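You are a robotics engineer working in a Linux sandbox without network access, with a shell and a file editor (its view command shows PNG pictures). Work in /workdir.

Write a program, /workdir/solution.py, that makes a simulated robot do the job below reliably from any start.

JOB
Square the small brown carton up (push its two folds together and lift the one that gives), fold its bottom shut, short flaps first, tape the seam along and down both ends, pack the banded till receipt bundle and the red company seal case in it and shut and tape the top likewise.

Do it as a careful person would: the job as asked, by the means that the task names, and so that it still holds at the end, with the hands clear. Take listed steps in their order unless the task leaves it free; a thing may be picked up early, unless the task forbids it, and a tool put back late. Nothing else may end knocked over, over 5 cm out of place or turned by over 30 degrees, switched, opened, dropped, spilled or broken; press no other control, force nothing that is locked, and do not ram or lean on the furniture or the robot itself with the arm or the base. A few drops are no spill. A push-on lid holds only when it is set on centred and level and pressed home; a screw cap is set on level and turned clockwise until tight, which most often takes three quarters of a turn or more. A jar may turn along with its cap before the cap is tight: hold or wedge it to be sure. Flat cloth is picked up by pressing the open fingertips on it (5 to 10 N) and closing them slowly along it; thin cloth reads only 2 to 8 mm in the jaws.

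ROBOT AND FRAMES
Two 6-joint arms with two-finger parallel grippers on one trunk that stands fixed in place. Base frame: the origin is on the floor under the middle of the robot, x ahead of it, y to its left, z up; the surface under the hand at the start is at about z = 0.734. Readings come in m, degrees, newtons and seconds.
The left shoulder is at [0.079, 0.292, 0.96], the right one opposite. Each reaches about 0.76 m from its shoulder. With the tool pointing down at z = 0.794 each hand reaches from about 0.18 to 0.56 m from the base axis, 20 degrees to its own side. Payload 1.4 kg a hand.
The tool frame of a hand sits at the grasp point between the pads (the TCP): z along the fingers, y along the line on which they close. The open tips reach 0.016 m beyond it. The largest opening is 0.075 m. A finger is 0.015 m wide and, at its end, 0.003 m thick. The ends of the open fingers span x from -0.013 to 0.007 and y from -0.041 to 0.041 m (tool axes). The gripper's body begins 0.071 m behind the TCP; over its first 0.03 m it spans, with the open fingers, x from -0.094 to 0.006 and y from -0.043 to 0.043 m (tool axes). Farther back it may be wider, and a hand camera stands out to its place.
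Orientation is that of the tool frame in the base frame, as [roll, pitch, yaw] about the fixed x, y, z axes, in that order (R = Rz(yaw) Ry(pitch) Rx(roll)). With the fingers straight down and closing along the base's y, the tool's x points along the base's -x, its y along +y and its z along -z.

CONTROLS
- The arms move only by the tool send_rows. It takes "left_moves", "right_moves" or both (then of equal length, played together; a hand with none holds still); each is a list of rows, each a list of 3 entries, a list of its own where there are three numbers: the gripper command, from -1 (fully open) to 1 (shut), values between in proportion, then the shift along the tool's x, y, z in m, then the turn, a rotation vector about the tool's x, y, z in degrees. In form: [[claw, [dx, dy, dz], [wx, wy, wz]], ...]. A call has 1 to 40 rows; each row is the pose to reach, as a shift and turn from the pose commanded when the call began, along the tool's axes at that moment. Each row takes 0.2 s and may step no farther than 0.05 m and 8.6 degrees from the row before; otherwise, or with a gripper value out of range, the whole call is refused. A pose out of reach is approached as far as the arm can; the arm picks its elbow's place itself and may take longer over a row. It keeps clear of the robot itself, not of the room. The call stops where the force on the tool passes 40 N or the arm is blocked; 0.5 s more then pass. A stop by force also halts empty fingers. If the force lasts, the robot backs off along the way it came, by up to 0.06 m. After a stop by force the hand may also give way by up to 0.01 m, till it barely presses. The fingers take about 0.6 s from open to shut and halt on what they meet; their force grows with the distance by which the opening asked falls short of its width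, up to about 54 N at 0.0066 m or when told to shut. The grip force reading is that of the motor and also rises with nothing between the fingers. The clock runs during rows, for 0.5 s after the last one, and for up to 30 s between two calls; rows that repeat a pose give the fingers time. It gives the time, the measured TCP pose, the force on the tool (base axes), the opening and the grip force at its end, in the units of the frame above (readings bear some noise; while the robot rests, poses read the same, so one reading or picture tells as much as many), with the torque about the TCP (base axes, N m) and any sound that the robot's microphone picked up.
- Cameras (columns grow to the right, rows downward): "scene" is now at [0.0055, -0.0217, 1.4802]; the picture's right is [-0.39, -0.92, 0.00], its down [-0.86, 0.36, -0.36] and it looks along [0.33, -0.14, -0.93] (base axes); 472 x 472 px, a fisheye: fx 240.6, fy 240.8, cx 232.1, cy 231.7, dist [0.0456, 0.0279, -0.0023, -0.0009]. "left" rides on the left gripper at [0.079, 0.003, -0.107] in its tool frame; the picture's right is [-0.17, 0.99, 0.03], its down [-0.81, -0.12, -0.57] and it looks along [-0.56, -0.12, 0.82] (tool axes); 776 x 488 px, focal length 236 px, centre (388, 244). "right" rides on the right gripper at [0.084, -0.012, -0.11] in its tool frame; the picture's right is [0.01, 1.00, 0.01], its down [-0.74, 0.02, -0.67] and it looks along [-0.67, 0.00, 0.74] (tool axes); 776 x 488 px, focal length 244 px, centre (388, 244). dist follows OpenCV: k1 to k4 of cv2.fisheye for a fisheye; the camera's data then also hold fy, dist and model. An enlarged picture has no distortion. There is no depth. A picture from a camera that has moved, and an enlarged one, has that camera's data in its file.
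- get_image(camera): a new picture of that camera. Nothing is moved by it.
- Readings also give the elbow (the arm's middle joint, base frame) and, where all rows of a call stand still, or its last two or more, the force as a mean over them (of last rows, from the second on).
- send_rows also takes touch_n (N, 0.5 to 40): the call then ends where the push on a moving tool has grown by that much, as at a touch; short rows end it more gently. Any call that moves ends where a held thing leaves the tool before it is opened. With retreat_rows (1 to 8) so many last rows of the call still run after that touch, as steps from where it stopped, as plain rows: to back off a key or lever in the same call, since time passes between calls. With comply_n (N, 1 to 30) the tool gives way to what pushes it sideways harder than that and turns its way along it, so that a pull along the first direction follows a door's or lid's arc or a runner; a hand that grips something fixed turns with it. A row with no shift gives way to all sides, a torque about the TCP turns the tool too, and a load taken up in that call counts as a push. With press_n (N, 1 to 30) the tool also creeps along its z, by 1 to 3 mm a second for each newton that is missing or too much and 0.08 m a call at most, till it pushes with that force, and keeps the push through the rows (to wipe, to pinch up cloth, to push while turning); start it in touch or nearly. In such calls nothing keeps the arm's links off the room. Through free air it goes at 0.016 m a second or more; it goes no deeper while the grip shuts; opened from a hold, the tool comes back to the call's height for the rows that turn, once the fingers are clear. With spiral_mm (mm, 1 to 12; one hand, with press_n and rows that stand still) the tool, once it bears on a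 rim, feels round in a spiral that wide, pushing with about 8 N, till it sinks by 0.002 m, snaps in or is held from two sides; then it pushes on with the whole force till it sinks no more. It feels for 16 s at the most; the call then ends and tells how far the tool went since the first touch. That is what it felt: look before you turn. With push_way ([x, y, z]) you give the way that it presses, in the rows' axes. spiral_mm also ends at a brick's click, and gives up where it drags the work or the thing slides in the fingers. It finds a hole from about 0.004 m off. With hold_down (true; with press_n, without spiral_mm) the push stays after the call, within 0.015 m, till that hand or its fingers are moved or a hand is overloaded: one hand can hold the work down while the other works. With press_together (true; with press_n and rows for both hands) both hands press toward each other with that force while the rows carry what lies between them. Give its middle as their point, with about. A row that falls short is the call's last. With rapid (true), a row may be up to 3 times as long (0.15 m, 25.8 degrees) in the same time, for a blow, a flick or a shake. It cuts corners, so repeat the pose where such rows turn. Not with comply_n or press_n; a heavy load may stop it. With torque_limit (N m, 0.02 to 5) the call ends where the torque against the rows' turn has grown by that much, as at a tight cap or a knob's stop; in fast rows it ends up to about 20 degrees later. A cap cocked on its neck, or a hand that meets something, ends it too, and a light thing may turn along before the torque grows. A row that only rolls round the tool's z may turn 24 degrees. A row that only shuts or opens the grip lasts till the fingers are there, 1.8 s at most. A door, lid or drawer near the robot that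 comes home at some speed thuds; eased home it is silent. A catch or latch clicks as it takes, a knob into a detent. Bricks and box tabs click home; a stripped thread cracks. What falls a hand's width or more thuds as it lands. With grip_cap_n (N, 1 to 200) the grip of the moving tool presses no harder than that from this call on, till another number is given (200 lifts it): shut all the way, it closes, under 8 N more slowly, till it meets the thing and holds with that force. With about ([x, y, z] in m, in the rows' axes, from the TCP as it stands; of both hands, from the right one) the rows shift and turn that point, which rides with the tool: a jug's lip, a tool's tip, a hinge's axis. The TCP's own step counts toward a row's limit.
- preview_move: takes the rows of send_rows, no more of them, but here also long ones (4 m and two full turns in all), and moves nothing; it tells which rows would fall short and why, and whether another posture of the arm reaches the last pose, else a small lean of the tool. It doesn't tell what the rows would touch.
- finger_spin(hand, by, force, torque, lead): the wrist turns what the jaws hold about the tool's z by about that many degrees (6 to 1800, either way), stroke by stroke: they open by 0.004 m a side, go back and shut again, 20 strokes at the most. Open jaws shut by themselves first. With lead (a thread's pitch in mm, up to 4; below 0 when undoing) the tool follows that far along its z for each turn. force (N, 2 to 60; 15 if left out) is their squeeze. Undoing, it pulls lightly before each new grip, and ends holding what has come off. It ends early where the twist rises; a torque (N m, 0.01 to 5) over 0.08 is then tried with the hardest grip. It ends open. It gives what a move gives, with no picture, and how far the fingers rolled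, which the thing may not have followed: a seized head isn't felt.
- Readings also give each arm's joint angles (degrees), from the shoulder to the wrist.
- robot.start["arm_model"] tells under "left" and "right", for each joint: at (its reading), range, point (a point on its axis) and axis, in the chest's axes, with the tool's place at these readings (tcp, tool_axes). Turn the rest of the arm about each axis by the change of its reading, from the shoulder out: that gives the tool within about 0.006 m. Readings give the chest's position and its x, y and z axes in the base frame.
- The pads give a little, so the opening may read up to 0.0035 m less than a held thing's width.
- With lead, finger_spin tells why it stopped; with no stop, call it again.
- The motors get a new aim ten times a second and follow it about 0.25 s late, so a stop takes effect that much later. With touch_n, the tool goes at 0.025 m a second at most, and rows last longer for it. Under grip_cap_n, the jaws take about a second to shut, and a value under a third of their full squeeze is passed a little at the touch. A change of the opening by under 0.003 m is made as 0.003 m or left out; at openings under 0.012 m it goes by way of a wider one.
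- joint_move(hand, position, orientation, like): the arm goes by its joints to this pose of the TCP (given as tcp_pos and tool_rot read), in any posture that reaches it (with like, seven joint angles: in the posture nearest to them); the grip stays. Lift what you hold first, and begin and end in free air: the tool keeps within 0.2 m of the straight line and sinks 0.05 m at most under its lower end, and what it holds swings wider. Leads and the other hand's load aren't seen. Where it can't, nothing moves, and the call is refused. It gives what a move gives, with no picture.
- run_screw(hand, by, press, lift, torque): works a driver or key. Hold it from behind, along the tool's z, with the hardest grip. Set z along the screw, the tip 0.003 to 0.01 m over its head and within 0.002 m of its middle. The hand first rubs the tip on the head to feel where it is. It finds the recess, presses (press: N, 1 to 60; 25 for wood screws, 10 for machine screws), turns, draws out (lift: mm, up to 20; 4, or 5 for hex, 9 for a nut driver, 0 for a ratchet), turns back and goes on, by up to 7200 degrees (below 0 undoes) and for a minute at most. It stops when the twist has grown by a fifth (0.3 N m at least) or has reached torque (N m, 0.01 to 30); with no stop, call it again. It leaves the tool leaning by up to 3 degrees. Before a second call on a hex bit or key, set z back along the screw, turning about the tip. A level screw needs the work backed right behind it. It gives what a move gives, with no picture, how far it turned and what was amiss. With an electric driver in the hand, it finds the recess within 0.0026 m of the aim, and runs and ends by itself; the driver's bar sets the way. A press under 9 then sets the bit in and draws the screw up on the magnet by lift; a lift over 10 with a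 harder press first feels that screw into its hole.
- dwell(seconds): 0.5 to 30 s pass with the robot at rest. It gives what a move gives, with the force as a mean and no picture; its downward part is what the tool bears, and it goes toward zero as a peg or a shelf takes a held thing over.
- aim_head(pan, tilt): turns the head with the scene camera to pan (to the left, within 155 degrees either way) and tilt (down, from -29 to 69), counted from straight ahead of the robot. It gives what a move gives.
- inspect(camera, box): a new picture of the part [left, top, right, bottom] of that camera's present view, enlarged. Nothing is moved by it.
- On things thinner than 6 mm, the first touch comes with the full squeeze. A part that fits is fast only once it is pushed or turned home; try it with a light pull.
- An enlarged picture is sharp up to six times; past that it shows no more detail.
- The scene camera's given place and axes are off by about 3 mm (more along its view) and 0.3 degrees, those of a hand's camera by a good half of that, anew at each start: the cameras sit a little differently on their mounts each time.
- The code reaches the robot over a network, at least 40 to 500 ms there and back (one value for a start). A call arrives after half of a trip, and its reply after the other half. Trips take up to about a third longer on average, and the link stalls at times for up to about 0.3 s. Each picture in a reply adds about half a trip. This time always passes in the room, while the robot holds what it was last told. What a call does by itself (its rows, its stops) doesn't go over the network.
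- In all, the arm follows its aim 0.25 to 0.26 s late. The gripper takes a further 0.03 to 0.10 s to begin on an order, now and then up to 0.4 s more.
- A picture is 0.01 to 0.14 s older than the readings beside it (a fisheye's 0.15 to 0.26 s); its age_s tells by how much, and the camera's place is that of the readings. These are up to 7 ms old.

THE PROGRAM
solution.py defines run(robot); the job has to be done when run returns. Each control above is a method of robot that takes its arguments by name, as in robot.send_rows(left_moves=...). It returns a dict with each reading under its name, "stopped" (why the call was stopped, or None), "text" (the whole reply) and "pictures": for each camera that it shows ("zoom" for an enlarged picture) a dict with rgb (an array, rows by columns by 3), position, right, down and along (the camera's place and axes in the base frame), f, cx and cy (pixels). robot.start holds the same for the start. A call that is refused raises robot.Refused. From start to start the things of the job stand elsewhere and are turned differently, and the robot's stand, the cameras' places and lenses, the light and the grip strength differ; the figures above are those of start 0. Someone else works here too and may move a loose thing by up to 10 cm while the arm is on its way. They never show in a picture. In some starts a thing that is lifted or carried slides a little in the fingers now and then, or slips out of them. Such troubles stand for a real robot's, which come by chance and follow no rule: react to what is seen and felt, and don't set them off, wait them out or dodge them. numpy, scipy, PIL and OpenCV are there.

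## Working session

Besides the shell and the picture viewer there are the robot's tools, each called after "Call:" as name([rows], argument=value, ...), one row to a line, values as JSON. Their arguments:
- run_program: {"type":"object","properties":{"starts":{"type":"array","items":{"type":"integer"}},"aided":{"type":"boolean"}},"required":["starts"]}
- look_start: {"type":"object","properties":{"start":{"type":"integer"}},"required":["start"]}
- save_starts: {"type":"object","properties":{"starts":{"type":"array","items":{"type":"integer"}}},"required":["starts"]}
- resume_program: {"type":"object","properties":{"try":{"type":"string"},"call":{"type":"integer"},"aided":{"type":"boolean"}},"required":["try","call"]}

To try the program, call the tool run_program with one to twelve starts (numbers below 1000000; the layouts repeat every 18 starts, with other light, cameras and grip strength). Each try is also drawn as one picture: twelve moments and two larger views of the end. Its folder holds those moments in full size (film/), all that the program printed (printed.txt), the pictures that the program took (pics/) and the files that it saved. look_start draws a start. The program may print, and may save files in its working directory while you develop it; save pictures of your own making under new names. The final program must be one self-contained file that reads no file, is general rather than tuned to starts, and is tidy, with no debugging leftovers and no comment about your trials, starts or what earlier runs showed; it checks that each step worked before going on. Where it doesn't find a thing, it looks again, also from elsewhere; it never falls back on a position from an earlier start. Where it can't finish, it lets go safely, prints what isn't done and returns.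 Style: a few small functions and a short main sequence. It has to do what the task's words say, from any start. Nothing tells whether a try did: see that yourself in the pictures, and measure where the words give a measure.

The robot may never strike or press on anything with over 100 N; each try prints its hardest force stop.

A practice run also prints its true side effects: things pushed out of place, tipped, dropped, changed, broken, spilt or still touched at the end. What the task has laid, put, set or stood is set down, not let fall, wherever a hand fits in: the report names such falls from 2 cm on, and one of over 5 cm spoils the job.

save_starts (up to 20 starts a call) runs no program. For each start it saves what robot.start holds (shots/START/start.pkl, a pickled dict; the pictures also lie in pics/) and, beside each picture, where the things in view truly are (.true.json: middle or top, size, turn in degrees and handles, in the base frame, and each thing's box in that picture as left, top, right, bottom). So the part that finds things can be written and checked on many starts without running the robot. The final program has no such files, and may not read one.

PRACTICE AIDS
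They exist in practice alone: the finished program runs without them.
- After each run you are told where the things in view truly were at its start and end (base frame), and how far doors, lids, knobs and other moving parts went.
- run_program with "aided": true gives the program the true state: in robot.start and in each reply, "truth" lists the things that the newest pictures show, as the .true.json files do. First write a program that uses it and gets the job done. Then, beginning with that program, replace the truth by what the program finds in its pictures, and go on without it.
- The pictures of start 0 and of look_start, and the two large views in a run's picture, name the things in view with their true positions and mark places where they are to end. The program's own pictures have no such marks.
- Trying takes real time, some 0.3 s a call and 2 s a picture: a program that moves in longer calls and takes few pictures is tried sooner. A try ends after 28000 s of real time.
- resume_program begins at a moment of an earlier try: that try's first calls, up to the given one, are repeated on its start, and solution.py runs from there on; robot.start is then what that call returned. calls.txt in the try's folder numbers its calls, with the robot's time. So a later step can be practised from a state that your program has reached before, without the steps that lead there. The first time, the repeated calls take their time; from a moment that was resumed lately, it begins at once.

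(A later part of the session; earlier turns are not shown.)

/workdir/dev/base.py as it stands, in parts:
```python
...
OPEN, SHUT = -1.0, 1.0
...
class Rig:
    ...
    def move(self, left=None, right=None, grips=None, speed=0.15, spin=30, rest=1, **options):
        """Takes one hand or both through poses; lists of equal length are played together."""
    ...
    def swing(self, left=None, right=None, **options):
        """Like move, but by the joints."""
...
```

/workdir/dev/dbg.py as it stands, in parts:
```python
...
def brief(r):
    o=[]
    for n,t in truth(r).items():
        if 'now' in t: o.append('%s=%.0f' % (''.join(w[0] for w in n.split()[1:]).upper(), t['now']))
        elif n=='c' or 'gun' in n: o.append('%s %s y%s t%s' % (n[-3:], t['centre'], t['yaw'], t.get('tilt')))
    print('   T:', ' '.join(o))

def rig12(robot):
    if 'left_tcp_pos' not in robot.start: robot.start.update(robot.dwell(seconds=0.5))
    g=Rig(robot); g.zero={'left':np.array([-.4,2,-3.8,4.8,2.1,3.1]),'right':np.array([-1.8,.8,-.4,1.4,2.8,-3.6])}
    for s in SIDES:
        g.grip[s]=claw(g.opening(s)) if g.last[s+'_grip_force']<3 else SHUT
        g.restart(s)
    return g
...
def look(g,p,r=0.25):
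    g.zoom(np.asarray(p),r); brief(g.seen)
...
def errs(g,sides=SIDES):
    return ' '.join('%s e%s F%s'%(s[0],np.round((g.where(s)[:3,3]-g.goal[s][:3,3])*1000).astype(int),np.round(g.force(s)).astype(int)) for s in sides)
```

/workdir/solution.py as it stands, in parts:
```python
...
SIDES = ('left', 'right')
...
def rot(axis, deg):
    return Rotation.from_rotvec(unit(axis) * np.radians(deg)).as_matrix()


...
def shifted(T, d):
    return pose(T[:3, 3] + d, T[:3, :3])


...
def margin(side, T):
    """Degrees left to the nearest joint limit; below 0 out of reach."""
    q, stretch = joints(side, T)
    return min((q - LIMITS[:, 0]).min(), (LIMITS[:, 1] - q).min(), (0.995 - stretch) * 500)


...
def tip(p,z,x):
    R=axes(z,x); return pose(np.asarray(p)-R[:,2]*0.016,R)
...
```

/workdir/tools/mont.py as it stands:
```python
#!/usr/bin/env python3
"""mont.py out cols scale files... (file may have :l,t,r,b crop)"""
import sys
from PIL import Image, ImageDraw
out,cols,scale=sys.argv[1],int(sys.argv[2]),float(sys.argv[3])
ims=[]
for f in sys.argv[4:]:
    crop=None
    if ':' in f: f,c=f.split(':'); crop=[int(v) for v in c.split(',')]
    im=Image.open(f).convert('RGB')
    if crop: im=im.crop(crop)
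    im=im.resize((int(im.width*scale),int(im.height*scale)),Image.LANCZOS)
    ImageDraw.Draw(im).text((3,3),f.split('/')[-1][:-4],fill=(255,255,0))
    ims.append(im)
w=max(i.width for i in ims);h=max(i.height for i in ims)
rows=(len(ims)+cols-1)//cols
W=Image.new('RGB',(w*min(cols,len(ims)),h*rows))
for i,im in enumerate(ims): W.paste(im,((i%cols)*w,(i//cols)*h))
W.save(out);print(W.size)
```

```bash
cd /workdir && ls dev tools runs && cat dev/base.py
```

```text
dev:
base.py
dbg.py
e1.py
e2.py
e3.py
e4.py

runs:
002_start11
003_start11
004_start11
005_start12
005_start30
006_start12
006_start30
007_start12
007_start30
008_start12
009_start12
010_start12
011_start12
012_start12
013_start12
014_start12

tools:
mont.py
ortho.py
pnp_flat.py
import numpy as np
import cv2
from scipy.spatial.transform import Rotation
from scipy.optimize import least_squares

X, Y, Z = np.eye(3)
SIDES = ('left', 'right')
OPEN, SHUT = -1.0, 1.0


def unit(v):
    v = np.asarray(v, float)
    return v / np.linalg.norm(v)


def rot(axis, deg):
    return Rotation.from_rotvec(unit(axis) * np.radians(deg)).as_matrix()


def rotvec(R):
    return np.degrees(Rotation.from_matrix(R).as_rotvec())


def pose(p=(0, 0, 0), R=np.eye(3)):
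    T = np.eye(4)
    T[:3, :3], T[:3, 3] = R, p
    return T


def axes(z, x):
    z = unit(z)
    x = unit(np.asarray(x, float) - z * np.dot(x, z))
    return np.column_stack([x, np.cross(z, x), z])


def inv(T):
    return pose(-T[:3, :3].T @ T[:3, 3], T[:3, :3].T)


def at(T, p):
    return np.asarray(p, float) @ T[:3, :3].T + T[:3, 3]


def shifted(T, d):
    return pose(T[:3, 3] + d, T[:3, :3])


def turned(T, point, axis, deg):
    R = rot(axis, deg)
    return pose(point + R @ (T[:3, 3] - point), R @ T[:3, :3])


def blend(A, B, t):
    w = Rotation.from_matrix(A[:3, :3].T @ B[:3, :3]).as_rotvec()
    return pose(A[:3, 3] + t * (B[:3, 3] - A[:3, 3]), A[:3, :3] @ Rotation.from_rotvec(t * w).as_matrix())


def gap(A, B):
    return np.linalg.norm(A[:3, 3] - B[:3, 3]), np.linalg.norm(rotvec(A[:3, :3].T @ B[:3, :3]))


def claw(width):
    return float(np.clip(1 - 2 * width / 0.075, -1, 1))


BASE = {'left': np.array([0.06, 0.3, 0.96]), 'right': np.array([0.06, -0.3, 0.96])}
LIMITS = np.array([[-148, 148], [-88, 118], [2, 175], [-88, 88], [-88, 88], [-118, 118]], float)
UPPER, FORE, BEND, WRIST, HAND = 0.264, 0.2523, 13.76, 0.074, np.array([0.0445, 0, 0.166])


def joints(side, T):
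    """Joint angles (pan, shoulder, elbow, pitch, yaw, roll) and the stretch, 1 at the end of the reach."""
    R = T[:3, :3]
    w = T[:3, 3] - R @ HAND - BASE[side]
    pan = np.arctan2(w[1], w[0])
    out, across = np.array([np.cos(pan), np.sin(pan), 0]), np.array([-np.sin(pan), np.cos(pan), 0])
    z = R[:, 2]
    pitch, yaw = np.arctan2(z @ out, z[2]) % (2 * np.pi), np.arcsin(np.clip(z @ across, -1, 1))
    x0 = out * np.cos(pitch) - Z * np.sin(pitch)
    roll = np.arctan2(np.cross(x0, R[:, 0]) @ z, x0 @ R[:, 0])
    r, h = w @ out - 0.02 - WRIST * np.sin(pitch), w[2] - WRIST * np.cos(pitch)
    d = np.hypot(r, h)
    elbow = np.arccos(np.clip((d * d - UPPER ** 2 - FORE ** 2) / (2 * UPPER * FORE), -1, 1))
    shoulder = np.arctan2(r, h) - np.arctan2(FORE * np.sin(elbow), UPPER + FORE * np.cos(elbow))
    q = np.degrees([pan, shoulder, elbow, pitch - shoulder - elbow, yaw, roll]) + [0, 0, BEND, -BEND, 0, 0]
    return q, d / (UPPER + FORE)


def links(side, q):
    """Shoulder, elbow, pitch joint and wrist points, and the tool's pose."""
    Rp = rot(Z, q[0])
    s = BASE[side] + Rp @ X * 0.02
    e = s + Rp @ rot(Y, q[1]) @ Z * UPPER
    p = e + Rp @ rot(Y, q[1] + q[2] - BEND) @ Z * FORE
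    Rw = Rp @ rot(Y, q[1] + q[2] + q[3])
    w = p + Rw @ Z * WRIST
    R = Rw @ rot(X, -q[4]) @ rot(Z, q[5])
    return [s, e, p, w], pose(w + R @ HAND, R)


def margin(side, T):
    """Degrees left to the nearest joint limit; below 0 out of reach."""
    q, stretch = joints(side, T)
    return min((q - LIMITS[:, 0]).min(), (LIMITS[:, 1] - q).min(), (0.995 - stretch) * 500)


def project(cam, P):
    d = np.asarray(P, float) - cam['position']
    x, y, z = d @ cam['right'], d @ cam['down'], d @ cam['along']
    if cam.get('model') == 'fisheye':
        r = np.hypot(x, y) + 1e-12
        t = np.arctan2(r, z)
        t = t * np.polyval(list(cam['dist'])[::-1] + [1], t * t)
        return np.stack([cam['cx'] + cam['f'] * t * x / r, cam['cy'] + cam['fy'] * t * y / r], -1)
    return np.stack([cam['cx'] + cam['f'] * x / z, cam['cy'] + cam['f'] * y / z], -1)


def rays(cam, uv):
    uv = np.asarray(uv, float)
    return ((uv[..., :1] - cam['cx']) / cam['f'] * cam['right'] + (uv[..., 1:] - cam['cy']) / cam['f'] * cam['down']
            + cam['along'])


def on_level(cam, uv, z):
    d = rays(cam, uv)
    return cam['position'] + d * (z - cam['position'][2]) / d[..., 2:]


LAG, SAG = np.array([0.45, 1.37, 0.98, 0.7, 1.0, 0.75]), np.array([0, 0.15, 0.15, 0.1, 0, 0])


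class Rig:
    """Both arms. Poses are true ones: the joints' zero errors and their friction are made up for."""

    def __init__(self, robot):
        self.robot, self.last, self.scene = robot, robot.start, None
        self.zero = {s: np.zeros(6) for s in SIDES}
        self.lead = {s: np.zeros(6) for s in SIDES}
        self.sent = {s: self.reading(s) for s in SIDES}
        self.goal = dict(self.sent)
        self.grip = {s: OPEN for s in SIDES}

    def reading(self, side):
        R = Rotation.from_euler('xyz', self.last[side + '_tool_rot'], degrees=True).as_matrix()
        return pose(self.last[side + '_tcp_pos'], R)

    def where(self, side):
        return links(side, joints(side, self.reading(side))[0] + self.zero[side])[1]

    def opening(self, side):
        return self.last[side + '_opening']

    def force(self, side):
        return np.array(self.last[side + '_force'])

    def restart(self, side):
        """Makes the commanded pose a known one again."""
        self.sent[side] = self.reading(side)
        try:
            self.last = self.robot.joint_move(hand=side, position=self.last[side + '_tcp_pos'],
                                              orientation=self.last[side + '_tool_rot'])
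        except self.robot.Refused:
            pass
        self.goal[side], self.lead[side] = self.where(side), np.zeros(6)

    def row(self, side, T):
        q = joints(side, T)[0]
        self.lead[side] = np.clip(self.lead[side] + 3 * (q - joints(side, self.goal[side])[0]), -LAG, LAG)
        self.goal[side] = T
        return links(side, np.clip(q - self.zero[side] + self.lead[side] - SAG, *(LIMITS + [0.5, -0.5]).T))[1]

    def move(self, left=None, right=None, grips=None, speed=0.15, spin=30, rest=1, **options):
        """Takes one hand or both through poses; lists of equal length are played together."""
        ways = {s: list(np.reshape(w, (-1, 4, 4))) for s, w in zip(SIDES, (left, right)) if w is not None}
        self.grip.update(grips or {})
        for s in grips or {}:
            ways.setdefault(s, [self.goal[s]])
        count = max(map(len, ways.values()))
        ways = {s: [self.goal[s]] + w + [w[-1]] * (count - len(w) + rest) for s, w in ways.items()}
        rows = []
        for i in range(count + rest):
            far, turn = np.max([gap(w[i], w[i + 1]) for w in ways.values()], 0)
            n = int(max(far / (0.2 * speed), turn / (0.2 * spin)) - 1e-6) + 1
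            rows += [{s: blend(w[i], w[i + 1], (k + 1) / n) for s, w in ways.items()} for k in range(n)]
        while rows:
            aims = [{s: self.sent[s] for s in ways}]
            while rows and len(aims) < 39:
                old, new = aims[-1], {s: self.row(s, T) for s, T in rows.pop(0).items()}
                n = int(np.max([np.divide(gap(old[s], new[s]), (0.049, 8.4)) for s in ways])) + 1
                aims += [{s: blend(old[s], new[s], (k + 1) / n) for s in ways} for k in range(n)]
            steps = {s: [inv(self.sent[s]) @ aim[s] for aim in aims[1:41]] for s in ways}
            moves = {s + '_moves': [[self.grip[s], D[:3, 3].tolist(), rotvec(D[:3, :3]).tolist()] for D in steps[s]]
                     for s in ways}
            self.last = self.reply = self.robot.send_rows(**moves, **options)
            self.sent.update(aims[:41][-1])
            trouble = self.last['stopped'] or next((t for t in self.last['text'].split('\n') if 'short by' in t), None)
            if trouble:
                print('   !!', trouble)
                for s in ways:
                    self.restart(s)
                return trouble

    def swing(self, left=None, right=None, **options):
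        """Like move, but by the joints."""
        ways = {}
        for s, w in zip(SIDES, (left, right)):
            if w is not None:
                q = [joints(s, T)[0] for T in [self.goal[s], *np.reshape(w, (-1, 4, 4))]]
                ways[s] = [links(s, a + (b - a) * t)[1] for a, b in zip(q, q[1:]) for t in np.arange(1, 9) / 8]
        return self.move(**ways, **options)

    def aim(self, point):
        d = np.asarray(point) - [0.0, -0.02, 1.5]
        self.last = self.robot.aim_head(pan=float(np.degrees(np.arctan2(d[1], d[0]))),
                                        tilt=float(min(68, np.degrees(np.arctan2(-d[2], np.hypot(*d[:2]))))))
        self.scene = self.robot.get_image(camera='scene')['pictures']['scene']

    def zoom(self, point, radius):
        if self.scene is None:
            self.scene = self.robot.get_image(camera='scene')['pictures']['scene']
        half = self.scene['f'] * np.arctan2(radius, np.linalg.norm(point - self.scene['position']))
        u, v = np.clip(project(self.scene, point), half, 471 - half)
        self.seen = self.robot.inspect(camera='scene', box=[int(u - half), int(v - half), int(u + half), int(v + half)])
        return self.seen['pictures']['zoom']
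```

```bash
cd /workdir && cat dev/dbg.py dev/e3.py dev/e4.py b.sh z.sh; ls runs/014_start12 runs/014_start12/pics; cat runs/014_start12/printed.txt
```

```text
np.set_printoptions(precision=4, suppress=True, linewidth=200)
def show(g, tag='', sides=SIDES):
    for s in sides:
        T = g.where(s); C = g.goal[s]
        print(tag, s[0], 't%.0f' % g.last['clock'], 'p', T[:3,3], 'err', np.round((T[:3,3]-C[:3,3])*1000,1), np.round(rotvec(T[:3,:3]@C[:3,:3].T),1), 'F', g.force(s), 'op', g.opening(s), g.last[s+'_grip_force'], g.last['stopped'] or '')
    for l in g.last['text'].split('\n'):
        if not l.startswith(('left_','right_','clock','chest','head','left joints','right joints')): print('    >>', l)
def truth(r):
    return {t['name'].replace('small brown carton','c').strip(): t for t in r.get('truth', [])}
def brief(r):
    o=[]
    for n,t in truth(r).items():
        if 'now' in t: o.append('%s=%.0f' % (''.join(w[0] for w in n.split()[1:]).upper(), t['now']))
        elif n=='c' or 'gun' in n: o.append('%s %s y%s t%s' % (n[-3:], t['centre'], t['yaw'], t.get('tilt')))
    print('   T:', ' '.join(o))

def rig12(robot):
    if 'left_tcp_pos' not in robot.start: robot.start.update(robot.dwell(seconds=0.5))
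    g=Rig(robot); g.zero={'left':np.array([-.4,2,-3.8,4.8,2.1,3.1]),'right':np.array([-1.8,.8,-.4,1.4,2.8,-3.6])}
    for s in SIDES:
        g.grip[s]=claw(g.opening(s)) if g.last[s+'_grip_force']<3 else SHUT
        g.restart(s)
    return g
def tip(p,z,x):
    R=axes(z,x); return pose(np.asarray(p)-R[:,2]*0.016,R)
def look(g,p,r=0.25):
    g.zoom(np.asarray(p),r); brief(g.seen)
import pickle
LOG=[]
def rec(g,tag=''):
    for s in SIDES: LOG.append((tag,s,joints(s,g.sent[s])[0],joints(s,g.reading(s))[0],g.force(s),np.array(g.last[s+'_torque'])))
    pickle.dump(LOG,open('log.pkl','wb'))
def wall(r):
    T=truth(r)
    for n,f in (('c right wall',lambda a:a),('c left wall',lambda a:a),('c back wall',lambda a:180-a)):
        if n in T: return round(f(T[n]['now']),1)
def errs(g,sides=SIDES):
    return ' '.join('%s e%s F%s'%(s[0],np.round((g.where(s)[:3,3]-g.goal[s][:3,3])*1000).astype(int),np.round(g.force(s)).astype(int)) for s in sides)
def run(robot):
    g=rig12(robot)
    C=pose([0.400,0.010,0.736],rot(Z,-88)); u,v=C[:3,0],C[:3,1]
    mid=at(C,[0.0,0,0.08])
    L=lambda a,h,t=45: tip(at(C,[a,0,h]),u*np.sin(np.radians(t))-Z*np.cos(np.radians(t)),-v)
    R=lambda a,h,t=55,b=0: tip(at(C,[a,b,h]),-u*np.sin(np.radians(t))-Z*np.cos(np.radians(t)),-v)
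    look(g,mid)
    g.move(right=R(0.30,0.16)); print('free',wall(g.last))
    def arc(a,out=0):
        d=0.012/np.tan(np.radians(a/2))-0.004; t=np.interp(a,[36,90,140],[65,48,25])
        a=np.radians(a); p=np.array([0.21+0.15*np.cos(a),0.15*np.sin(a)]); p=p+np.array([np.cos(a/2),np.sin(a/2)])*(out-d); return R(p[0]-0.105,0.004+p[1],t)
    for a1,hold in ((90,30),(118,0.5),(118,0.5),(118,30),(135,0.5),(145,0.5),(152,0.5)):
        a0=wall(g.last); c=truth(g.last)['c']; C[:2,3]=c['centre'][:2]
        g.move(left=[L(-0.12,0.02),L(-0.108,0.001)],right=[arc(a0,0.05),arc(a0,0)],grips=dict(right=claw(0.024)),speed=0.1)
        g.move(left=L(-0.105,0.001,52),right=[arc(a) for a in np.linspace(a0,min(a1,118),10)],speed=0.06)
        if a1>118:
            g.move(left=[L(-0.2,0.06,52),L(-0.28,0.12,52)])
            g.move(right=[arc(a) for a in np.linspace(118,a1,5)],speed=0.06)
        print('arc',a1,errs(g),wall(g.last)); rec(g)
        robot.dwell(seconds=hold)
        g.move(right=[arc(a) for a in np.linspace(a1,a1-20,3)]+[arc(a1-30,0.06),R(0.26,0.2)],speed=0.1)
        print('free',wall(g.last),wall(robot.dwell(seconds=20)))
        if wall(g.last)>88: break
    look(g,mid)
def lean(p,n,d,tilt):
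    """fingertip at p, pointing along d and leaning by tilt towards n; the jaws close in that plane"""
    z=n*np.sin(np.radians(tilt))+d*np.cos(np.radians(tilt)); x=np.cross(n,d)
    return tip(p,z,x*np.sign(x@np.cross(Y,d)))
def run(robot):
    g=rig12(robot); z0=0.736
    c0=np.array([0.412,0.023,z0+0.079]); u0=rot(Z,-85)@X
    c1=np.array([0.40,-0.06,z0+0.126]); 
    look(g,c0)
    def hands(t,out,up=0):
        u=rot(Z,-85-5*t)@X; d=rot(-u,115+88*t)@Z; a=np.radians(90*t)
        c=c0+(c1-c0)*t; c[2]=z0+0.079*np.cos(a)+0.126*np.sin(a)+up
        return [lean(c-sg*u*(0.109+out),sg*u,d,45) for sg in (1,-1)]
    def both(seq,**k):
        print([round(min(margin(s,h[i]) for h in seq)) for i,s in enumerate(SIDES)])
        return g.move([h[0] for h in seq],[h[1] for h in seq],**k)
    both([hands(0,0.04,0.1),hands(0,0.02)],grips=dict(left=SHUT,right=SHUT))
    both([hands(0,-0.01)],speed=0.04); print(errs(g)); rec(g)
    both([hands(t,-0.01,0.02) for t in np.linspace(0,1,10)],speed=0.08); print(errs(g)); look(g,c1)
    both([hands(1,-0.01,-0.002)],speed=0.04); brief(g.last)
    both([hands(1,0.03,0)],speed=0.06); look(g,c1)
    u=-Y
    def flap(a,r=0.055):
        t=np.interp(a,[0,140],[35,15]); a=np.radians(a)
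        return [lean(c1+Z*(0.046+r*np.cos(a))-sg*u*(0.105-r*np.sin(a)),sg*u,-Z,t) for sg in (1,-1)]
    both([flap(-30)]); a0=-30
    for a1 in (90,120,140,155):
        both([flap(a) for a in np.linspace(a0,a1,12)],speed=0.06); print(a1,errs(g)); brief(g.last); rec(g)
        a0=a1-80
        both([flap(a) for a in np.linspace(a1,a0,8)],speed=0.08); look(g,c1)
#!/bin/bash
# b.sh part1 part2 ... : concatenates dev parts into solution.py
cd /workdir; : > solution.py; for p in "$@"; do cat dev/$p.py >> solution.py; echo >> solution.py; done; python3 -c "import solution"
#!/bin/bash
# z.sh cols scale sed-range [run-dir] : montage of the zoom pictures of the latest run
cd /workdir; d=${4:-$(ls -dt runs/*/ | head -1)}; tools/mont.py /tmp/m.png $1 $2 $(ls $d/pics/*zoom.png | sed -n "$3")
runs/014_start12:
calls.txt
film
film.png
log.pkl
pics
printed.txt
solution.py

runs/014_start12/pics:
104_zoom.json
104_zoom.png
107_scene.json
107_scene.png
108_zoom.json
108_zoom.png
112_zoom.json
112_zoom.png
115_zoom.json
115_zoom.png
120_zoom.json
120_zoom.png
123_zoom.json
123_zoom.png
126_zoom.json
126_zoom.png
130_zoom.json
130_zoom.png
   T: c [0.412, 0.023, 0.738] y-85.0 t0 LW=89 LTF=1 LBF=0 RW=89 RBF=-0 RTF=-0 gun [0.381, -0.451, 0.765] y17.0 t0 BW=91 BTF=0 BBF=0
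[8, 19]
[8, 18]
l e[ 5  8 -2] F[-3  6  7] r e[  9 -10  -3] F[-2 -7  6]
[15, 9]
l e[ 1 -2  4] F[-12   2   0] r e[ 1 -1 -2] F[-11   2   1]
   T: c [0.416, 0.032, 0.738] y-86.0 t0 BW=112 LW=68 RW=68 BBF=0 BTF=0 RBF=-0 LBF=0 LTF=1 RTF=-0 FBF=0
[29, 13]
   T: c [0.415, 0.036, 0.738] y-86.0 t0 RW=57 BW=123 LW=57 RBF=-0 LBF=0 BBF=0 LTF=1 BTF=0 RTF=-0 FBF=0
[23, 7]
   T: c [0.414, 0.04, 0.738] y-86.0 t0 LW=58 LBF=0 LTF=1 RW=58 BW=122 RBF=-0 BBF=0 BTF=0 RTF=-0 FBF=0 gun [0.381, -0.451, 0.765] y17.0 t0
[28, 17]
[27, 17]
90 l e[ 0 -1 -1] F[-8  5 -2] r e[2 0 0] F[ 1 -2  4]
   T: c [0.414, 0.04, 0.738] y-86.0 t0 BW=122 BBF=0 BTF=0 RW=58 RBF=-0 LW=58 RTF=-0 LBF=0 LTF=1 FBF=0
[27, 19]
   T: c [0.414, 0.04, 0.738] y-86.0 t0 BW=122 BBF=0 BTF=0 LW=58 RW=58 RBF=-0 LBF=0 LTF=1 RTF=-0 FBF=0
[27, 19]
120 l e[0 0 0] F[0 0 3] r e[ 1 -1 -1] F[-1 -2  2]
   T: c [0.414, 0.04, 0.738] y-86.0 t0 BW=122 BBF=0 RW=58 RBF=-0 BTF=0 LW=58 RTF=-0 LBF=0 LTF=1 FBF=0
[27, 22]
   T: c [0.414, 0.04, 0.738] y-86.0 t0 BW=122 BBF=0 BTF=0 RW=58 RBF=-0 LW=58 LBF=0 RTF=-0 LTF=1 FBF=0
[27, 22]
140 l e[ 3 -6  4] F[ 1 -3  5] r e[ 1 -1  0] F[-1  1  3]
   T: c [0.415, 0.041, 0.738] y-86.0 t0 BW=125 RW=55 BBF=0 RBF=-0 BTF=0 LW=55 RTF=-0 LBF=0 LTF=1 FBF=0
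[27, 25]
   T: c [0.415, 0.04, 0.738] y-86.0 t0 BW=122 BBF=0 BTF=0 RW=58 RBF=-0 LW=58 RTF=-0 LBF=0 LTF=1 FBF=0
[27, 25]
155 l e[ 2 -9  4] F[ 9 -6  1] r e[ 1  0 -1] F[1 1 3]
   T: c [0.414, 0.045, 0.738] y-85.0 t0 BW=130 RW=50 RBF=-0 BBF=0 LW=50 BTF=0 LBF=0 RTF=-0 LTF=1 FBF=0
[27, 27]
   T: c [0.414, 0.044, 0.738] y-85.0 t0 BW=122 BBF=0 BTF=0 RW=58 RBF=-0 LW=58 RTF=-0 LBF=0 LTF=1 FBF=0
```

View /workdir/runs/014_start12/film.png

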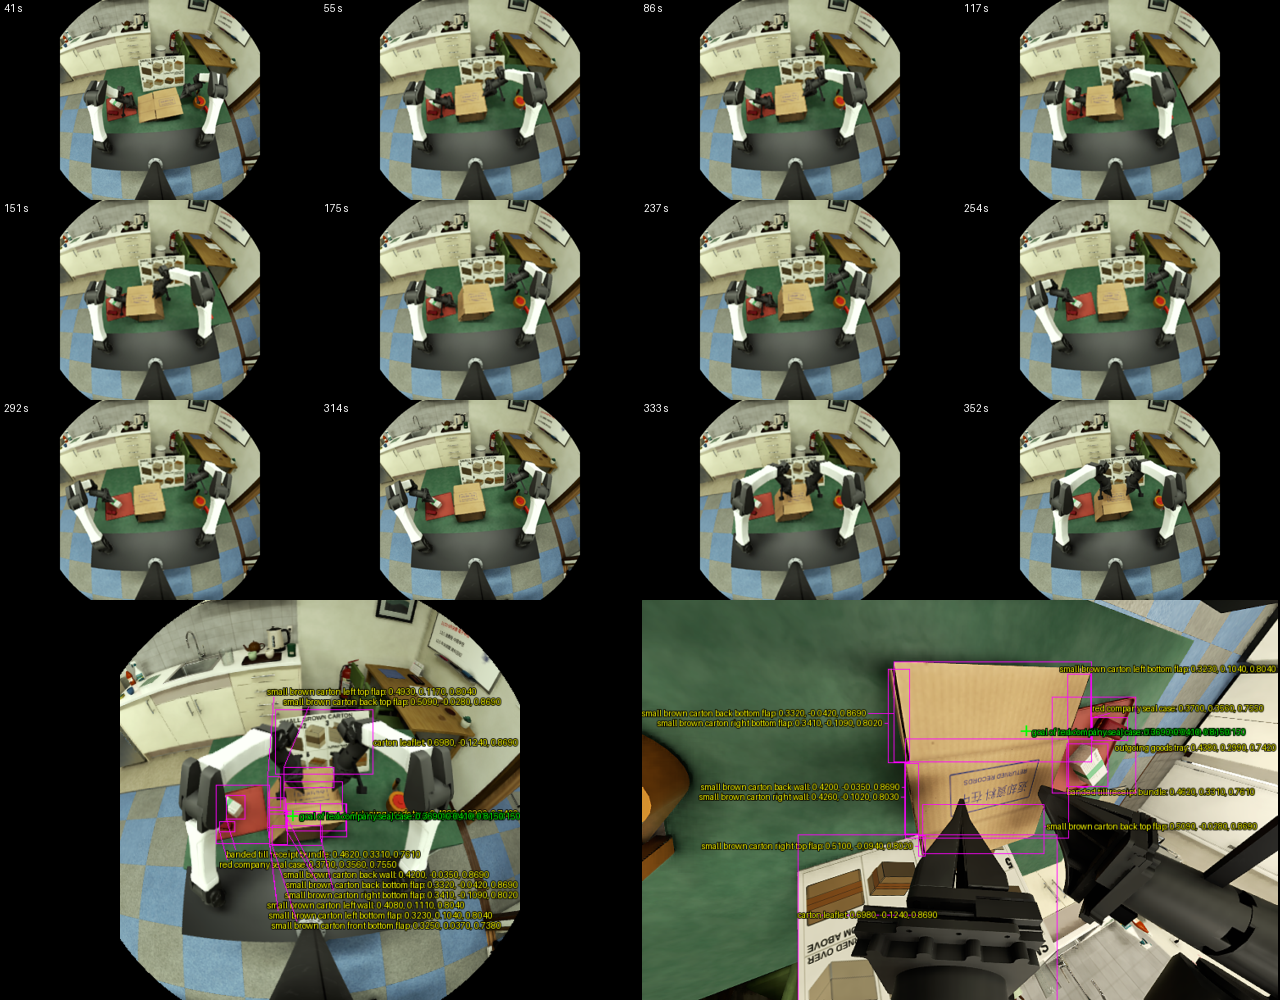

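```bash
cd /workdir && ./z.sh 3 1 '1,3p' && ls start0/pics
```

```text
(1416, 472)
000_left.json
000_left.png
000_right.json
000_right.png
000_scene.json
000_scene.png
```

View /tmp/m.png

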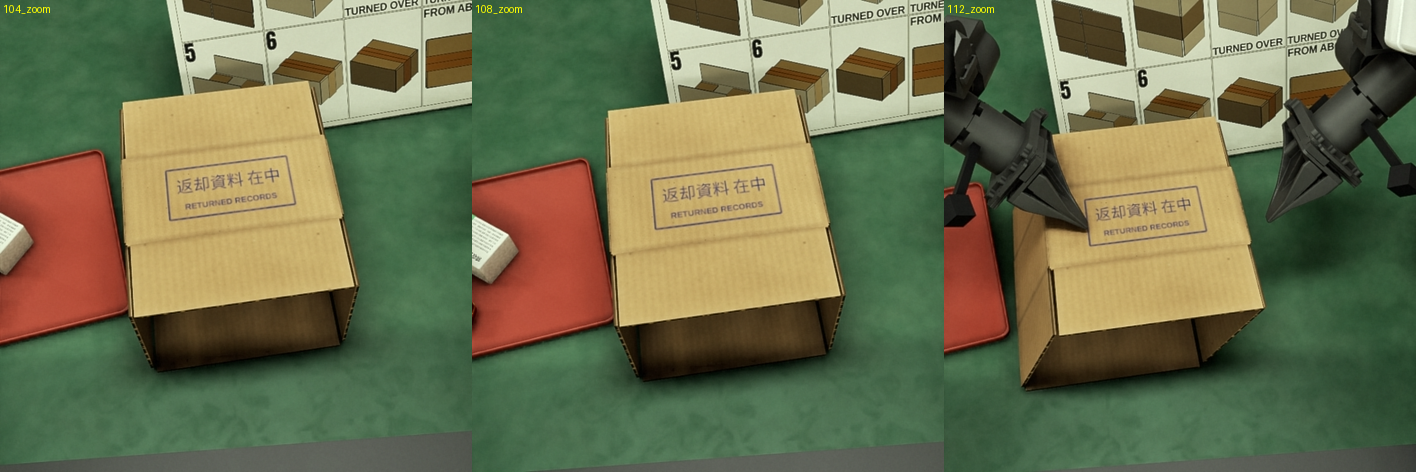

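```bash
cd /workdir
cat > dev/e5.py <<'E'
def palm(p,n,d,tilt,sg):
    """open fingertips at p, pointing along d and leaning by tilt towards n; jaws lie across"""
    t=np.radians(tilt); z=n*np.sin(t)+d*np.cos(t); x=(n*np.cos(t)-d*np.sin(t))*sg
    return shifted(tip(p,z,x),-x*(0.006 if sg>0 else -0.008))
z0=0.736
c0=np.array([0.412,0.023,z0+0.079]); c1=np.array([0.40,-0.06,z0+0.126])
def hands(t,out,up=0,tilt=45,sg=1,p0=115):
    u=rot(Z,-85-5*t)@X; d=rot(-u,p0+90*t)@Z; a=np.radians(90*t)
    c=c0+(c1-c0)*t; c[2]=z0+0.079*np.cos(a)+0.126*np.sin(a)+up
    return [palm(c-s*u*(0.109+out),s*u,d,tilt,sg) for s in (1,-1)]
E
./b.sh base dbg e5; python3 - <<'E'
from solution import *
for sg in (1,-1):
  for tilt in (40,50,60,70):
    for p0 in (110,120,130,140):
      print(sg,tilt,p0,[[round(margin(s,hands(t,0,0.02,tilt,sg,p0)[i])) for t in (0,.5,1)] for i,s in enumerate(SIDES)])
E
```

```text
1 40 110 [[-10, 13, 9], [4, 28, 17]]
1 40 120 [[10, 13, 11], [22, 28, 5]]
1 40 130 [[19, 13, 5], [24, 28, -6]]
1 40 140 [[19, 13, -8], [23, 28, -17]]
1 50 110 [[-6, 15, 9], [8, 32, 18]]
1 50 120 [[12, 14, 10], [25, 32, 8]]
1 50 130 [[23, 14, 12], [26, 32, -2]]
1 50 140 [[22, 14, 2], [26, 32, -12]]
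1 60 110 [[0, 16, 6], [13, 26, 19]]
1 60 120 [[15, 15, 7], [28, 27, 10]]
1 60 130 [[24, 14, 8], [28, 28, 0]]
1 60 140 [[24, 14, 11], [28, 29, -8]]
1 70 110 [[5, 13, -3], [17, 16, 17]]
1 70 120 [[18, 12, -3], [17, 17, 9]]
1 70 130 [[19, 11, -2], [17, 18, 2]]
1 70 140 [[19, 10, 0], [17, 19, -5]]
-1 40 110 [[-15, 44, 25], [-3, 42, 12]]
-1 40 120 [[10, 54, 10], [19, 43, -1]]
-1 40 130 [[14, 54, -7], [24, 42, -16]]
-1 40 140 [[21, 41, -33], [31, 30, -33]]
-1 50 110 [[-18, 40, 35], [-4, 38, 14]]
-1 50 120 [[5, 47, 21], [17, 39, 1]]
-1 50 130 [[14, 43, 6], [25, 38, -12]]
-1 50 140 [[20, 40, -12], [32, 33, -26]]
-1 60 110 [[-17, 38, 26], [-2, 30, 14]]
-1 60 120 [[2, 35, 24], [17, 29, 2]]
-1 60 130 [[16, 32, 20], [28, 28, -10]]
-1 60 140 [[21, 30, 4], [34, 28, -21]]
-1 70 110 [[-14, 26, 18], [2, 18, 11]]
-1 70 120 [[2, 24, 15], [18, 18, 1]]
-1 70 130 [[20, 22, 13], [22, 18, -9]]
-1 70 140 [[24, 20, 11], [21, 18, -19]]
```

```bash
cd /workdir && cat >> dev/e5.py <<'E'
def lean(p,n,d,tilt):
    z=n*np.sin(np.radians(tilt))+d*np.cos(np.radians(tilt)); x=np.cross(n,d)
    return tip(p,z,x*np.sign(x@np.cross(Y,d)))
def run(robot):
    g=rig12(robot)
    H=lambda t,out,up=0: hands(t,out,up,50,1,120)
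    def both(seq,**k):
        return g.move([h[0] for h in seq],[h[1] for h in seq],**k)
    g.move(grips=dict(left=OPEN,right=OPEN))
    g.swing(*H(0,0.04,0.1))
    both([H(0,0.02)]); look(g,c0)
    both([H(0,-0.012)],speed=0.04); print(errs(g)); look(g,c0)
    both([H(0,-0.012,0.03)],speed=0.04); print(errs(g)); look(g,c0)
    both([H(t,-0.012,0.02) for t in np.linspace(0,.5,5)],speed=0.08); print(errs(g)); look(g,c1)
    both([H(t,-0.012,0.02) for t in np.linspace(.5,1,5)],speed=0.08); print(errs(g)); look(g,c1)
    both([H(1,-0.012,-0.002)],speed=0.04); brief(g.last)
    both([H(1,0.03,0)],speed=0.06); look(g,c1)
E
./b.sh base dbg e5
```

```text
(no output)
```

Call:
resume_program(try="013_start12", call=79, aided=true)

```text
start 12: the program ran to its end; ended at 334 s after 18 calls; force stops 0; side effects: returns left top is still touched; picture: runs/015_start12/film.png
truly, at the start (base frame, m): small brown carton middle [0.396, 0.0, 0.738], turned -90.0 degrees; banded till receipt bundle middle [0.459, 0.316, 0.761], turned 58.0 degrees; small brown carton inside top [0.352, 0.0, 0.815], turned -90.0 degrees; red company seal case middle [0.366, 0.337, 0.755], turned 81.0 degrees; red tape gun middle [0.381, -0.451, 0.765], turned 17.0 degrees; small brown carton right wall middle [0.397, -0.18, 0.741], turned to 2.0 degrees (shut 90.0, open 0.0); small brown carton right bottom flap middle [0.312, -0.18, 0.741], turned to -0.0 degrees (shut 90.0, open 0.0); small brown carton right top flap middle [0.482, -0.18, 0.741], turned to -0.0 degrees (shut 90.0, open 0.0); small brown carton back wall middle [0.397, -0.15, 0.747], turned to 178.0 degrees (shut 90.0, open 0.0); small brown carton back bottom flap middle [0.308, -0.15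, 0.747], turned to 0.0 degrees (shut 90.0, open 0.0); small brown carton back top flap middle [0.486, -0.149, 0.747], turned to 0.0 degrees (shut 90.0, open 0.0); outgoing goods tray middle [0.437, 0.282, 0.742], turned 104.0 degrees
truly, at the end (base frame, m): small brown carton middle [0.383, 0.055, 0.739], turned -79.0 degrees; banded till receipt bundle middle [0.458, 0.339, 0.761], turned 53.0 degrees; small brown carton inside top [0.34, 0.047, 0.817], turned -79.0 degrees; red company seal case middle [0.368, 0.368, 0.755], turned 77.0 degrees; small brown carton left wall middle [0.373, 0.111, 0.799], turned to 48.8 degrees (shut 90.0, open 0.0); small brown carton left top flap middle [0.457, 0.126, 0.796], turned to 1.4 degrees (shut 90.0, open 0.0); small brown carton back wall middle [0.403, -0.042, 0.856], turned to 131.3 degrees (shut 90.0, open 0.0); small brown carton right wall middle [0.412, -0.098, 0.796], turned to 48.8 degrees (shut 90.0, open 0.0); small brown carton back top flap middle [0.49, -0.025, 0.854], turned to 0.2 degrees (shut 90.0, open 0.0); small brown carton left bottom flap middle [0.29, 0.095, 0.8], turned to 0.4 degrees (shut 90.0, open 0.0); small brown carton right bottom flap middle [0.329, -0.114, 0.798], turned to -0.1 degrees (shut 90.0, open 0.0); small brown carton front top flap middle [0.47, 0.071, 0.738], turned to 1.1 degrees (shut 90.0, open 0.0); small brown carton back bottom flap middle [0.316, -0.058, 0.857], turned to 0.1 degrees (shut 90.0, open 0.0); small brown carton right top flap middle [0.496, -0.082, 0.794], turned to -0.1 degrees (shut 90.0, open 0.0); small brown carton front bottom flap middle [0.295, 0.039, 0.741], turned to 0.4 degrees (shut 90.0, open 0.0); red tape gun middle [0.381, -0.451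, 0.765], turned 17.0 degrees
truly, parts that move: small brown carton right wall turns from 90 (shut) to 0 (open) degrees: 2 at the start, 2 to 88.9 on the way, 48.8 at the end; small brown carton right bottom flap turns from 90 (shut) to 0 (open) degrees: -0 at the start, -0.1 to -0 on the way, -0.1 at the end; small brown carton right top flap turns from 90 (shut) to 0 (open) degrees: -0 at the start, -0.1 to -0 on the way, -0.1 at the end; small brown carton back wall turns from 90 (shut) to 0 (open) degrees: 178 at the start, 91.1 to 178 on the way, 131.3 at the end; small brown carton back bottom flap turns from 90 (shut) to 0 (open) degrees: 0 at the start, 0 to 0.1 on the way, 0.1 at the end; small brown carton back top flap turns from 90 (shut) to 0 (open) degrees: 0 at the start, 0 to 0.2 on the way, 0.2 at the end; small brown carton left wall turns from 90 (shut) to 0 (open) degrees: 88.9 at the start, 45.6 to 88.9 on the way, 48.8 at the end; small brown carton left top flap turns from 90 (shut) to 0 (open) degrees: 1.3 at the start, 1.3 to 1.4 on the way, 1.4 at the end
   T: c [0.412, 0.023, 0.738] y-85.0 t0 RW=89 LW=89 LBF=0 RTF=-0 RBF=-0 LTF=1 BW=91 BBF=0 BTF=0 FBF=0 FTF=0
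l e[ 7 10 -7] F[-2  8  5] r e[ 12 -12  -4] F[-1 -8  6]
   T: c [0.414, 0.023, 0.738] y-83.0 t0 RW=88 LW=88 RTF=-0 LTF=1 LBF=0 RBF=-0 BW=92 BTF=0 BBF=0 FTF=0 FBF=0
l e[ 5  9 -3] F[ 1  7 -7] r e[ 12 -13  -5] F[ 6 -5 -7]
   T: c [0.416, 0.025, 0.738] y-82.0 t0 RW=88 LW=88 RBF=-0 LBF=0 RTF=-0 LTF=1 BW=92 BBF=0 BTF=0 FBF=0 FTF=0
l e[7 4 0] F[-6  4  2] r e[ 3 -7 -8] F[-9  0  0]
   T: c [0.394, 0.032, 0.748] y-85.0 t5 RW=65 LW=65 RTF=-0 BW=115 LTF=1 RBF=-0 LBF=0 BTF=0 BBF=0 FTF=0 FBF=0
l e[ 7 -5 12] F[-7  0  3] r e[ 1  0 -1] F[-9  3  1]
   T: c [0.389, 0.039, 0.738] y-83.0 t0 BW=124 RW=56 LW=56 BTF=0 LTF=1 RBF=-0 RTF=-0 BBF=0 LBF=0 FTF=0 FBF=0
   T: c [0.383, 0.05, 0.738] y-80.0 t0 RW=46 BW=134 LW=46 RBF=-0 BTF=0 LTF=1 RTF=-0 BBF=0 LBF=0 FTF=0 FBF=0 gun [0.381, -0.451, 0.765] y17.0 t0
   T: c [0.383, 0.055, 0.739] y-79.0 t1 LW=49 LTF=1 BW=131 RW=49 BTF=0 LBF=0 RBF=-0 FTF=1 BBF=0 RTF=-0 FBF=0 gun [0.381, -0.451, 0.765] y17.0 t0
```

```bash
cd /workdir && ./z.sh 3 0.9 '1,6p'
```

```text
(1272, 848)
```

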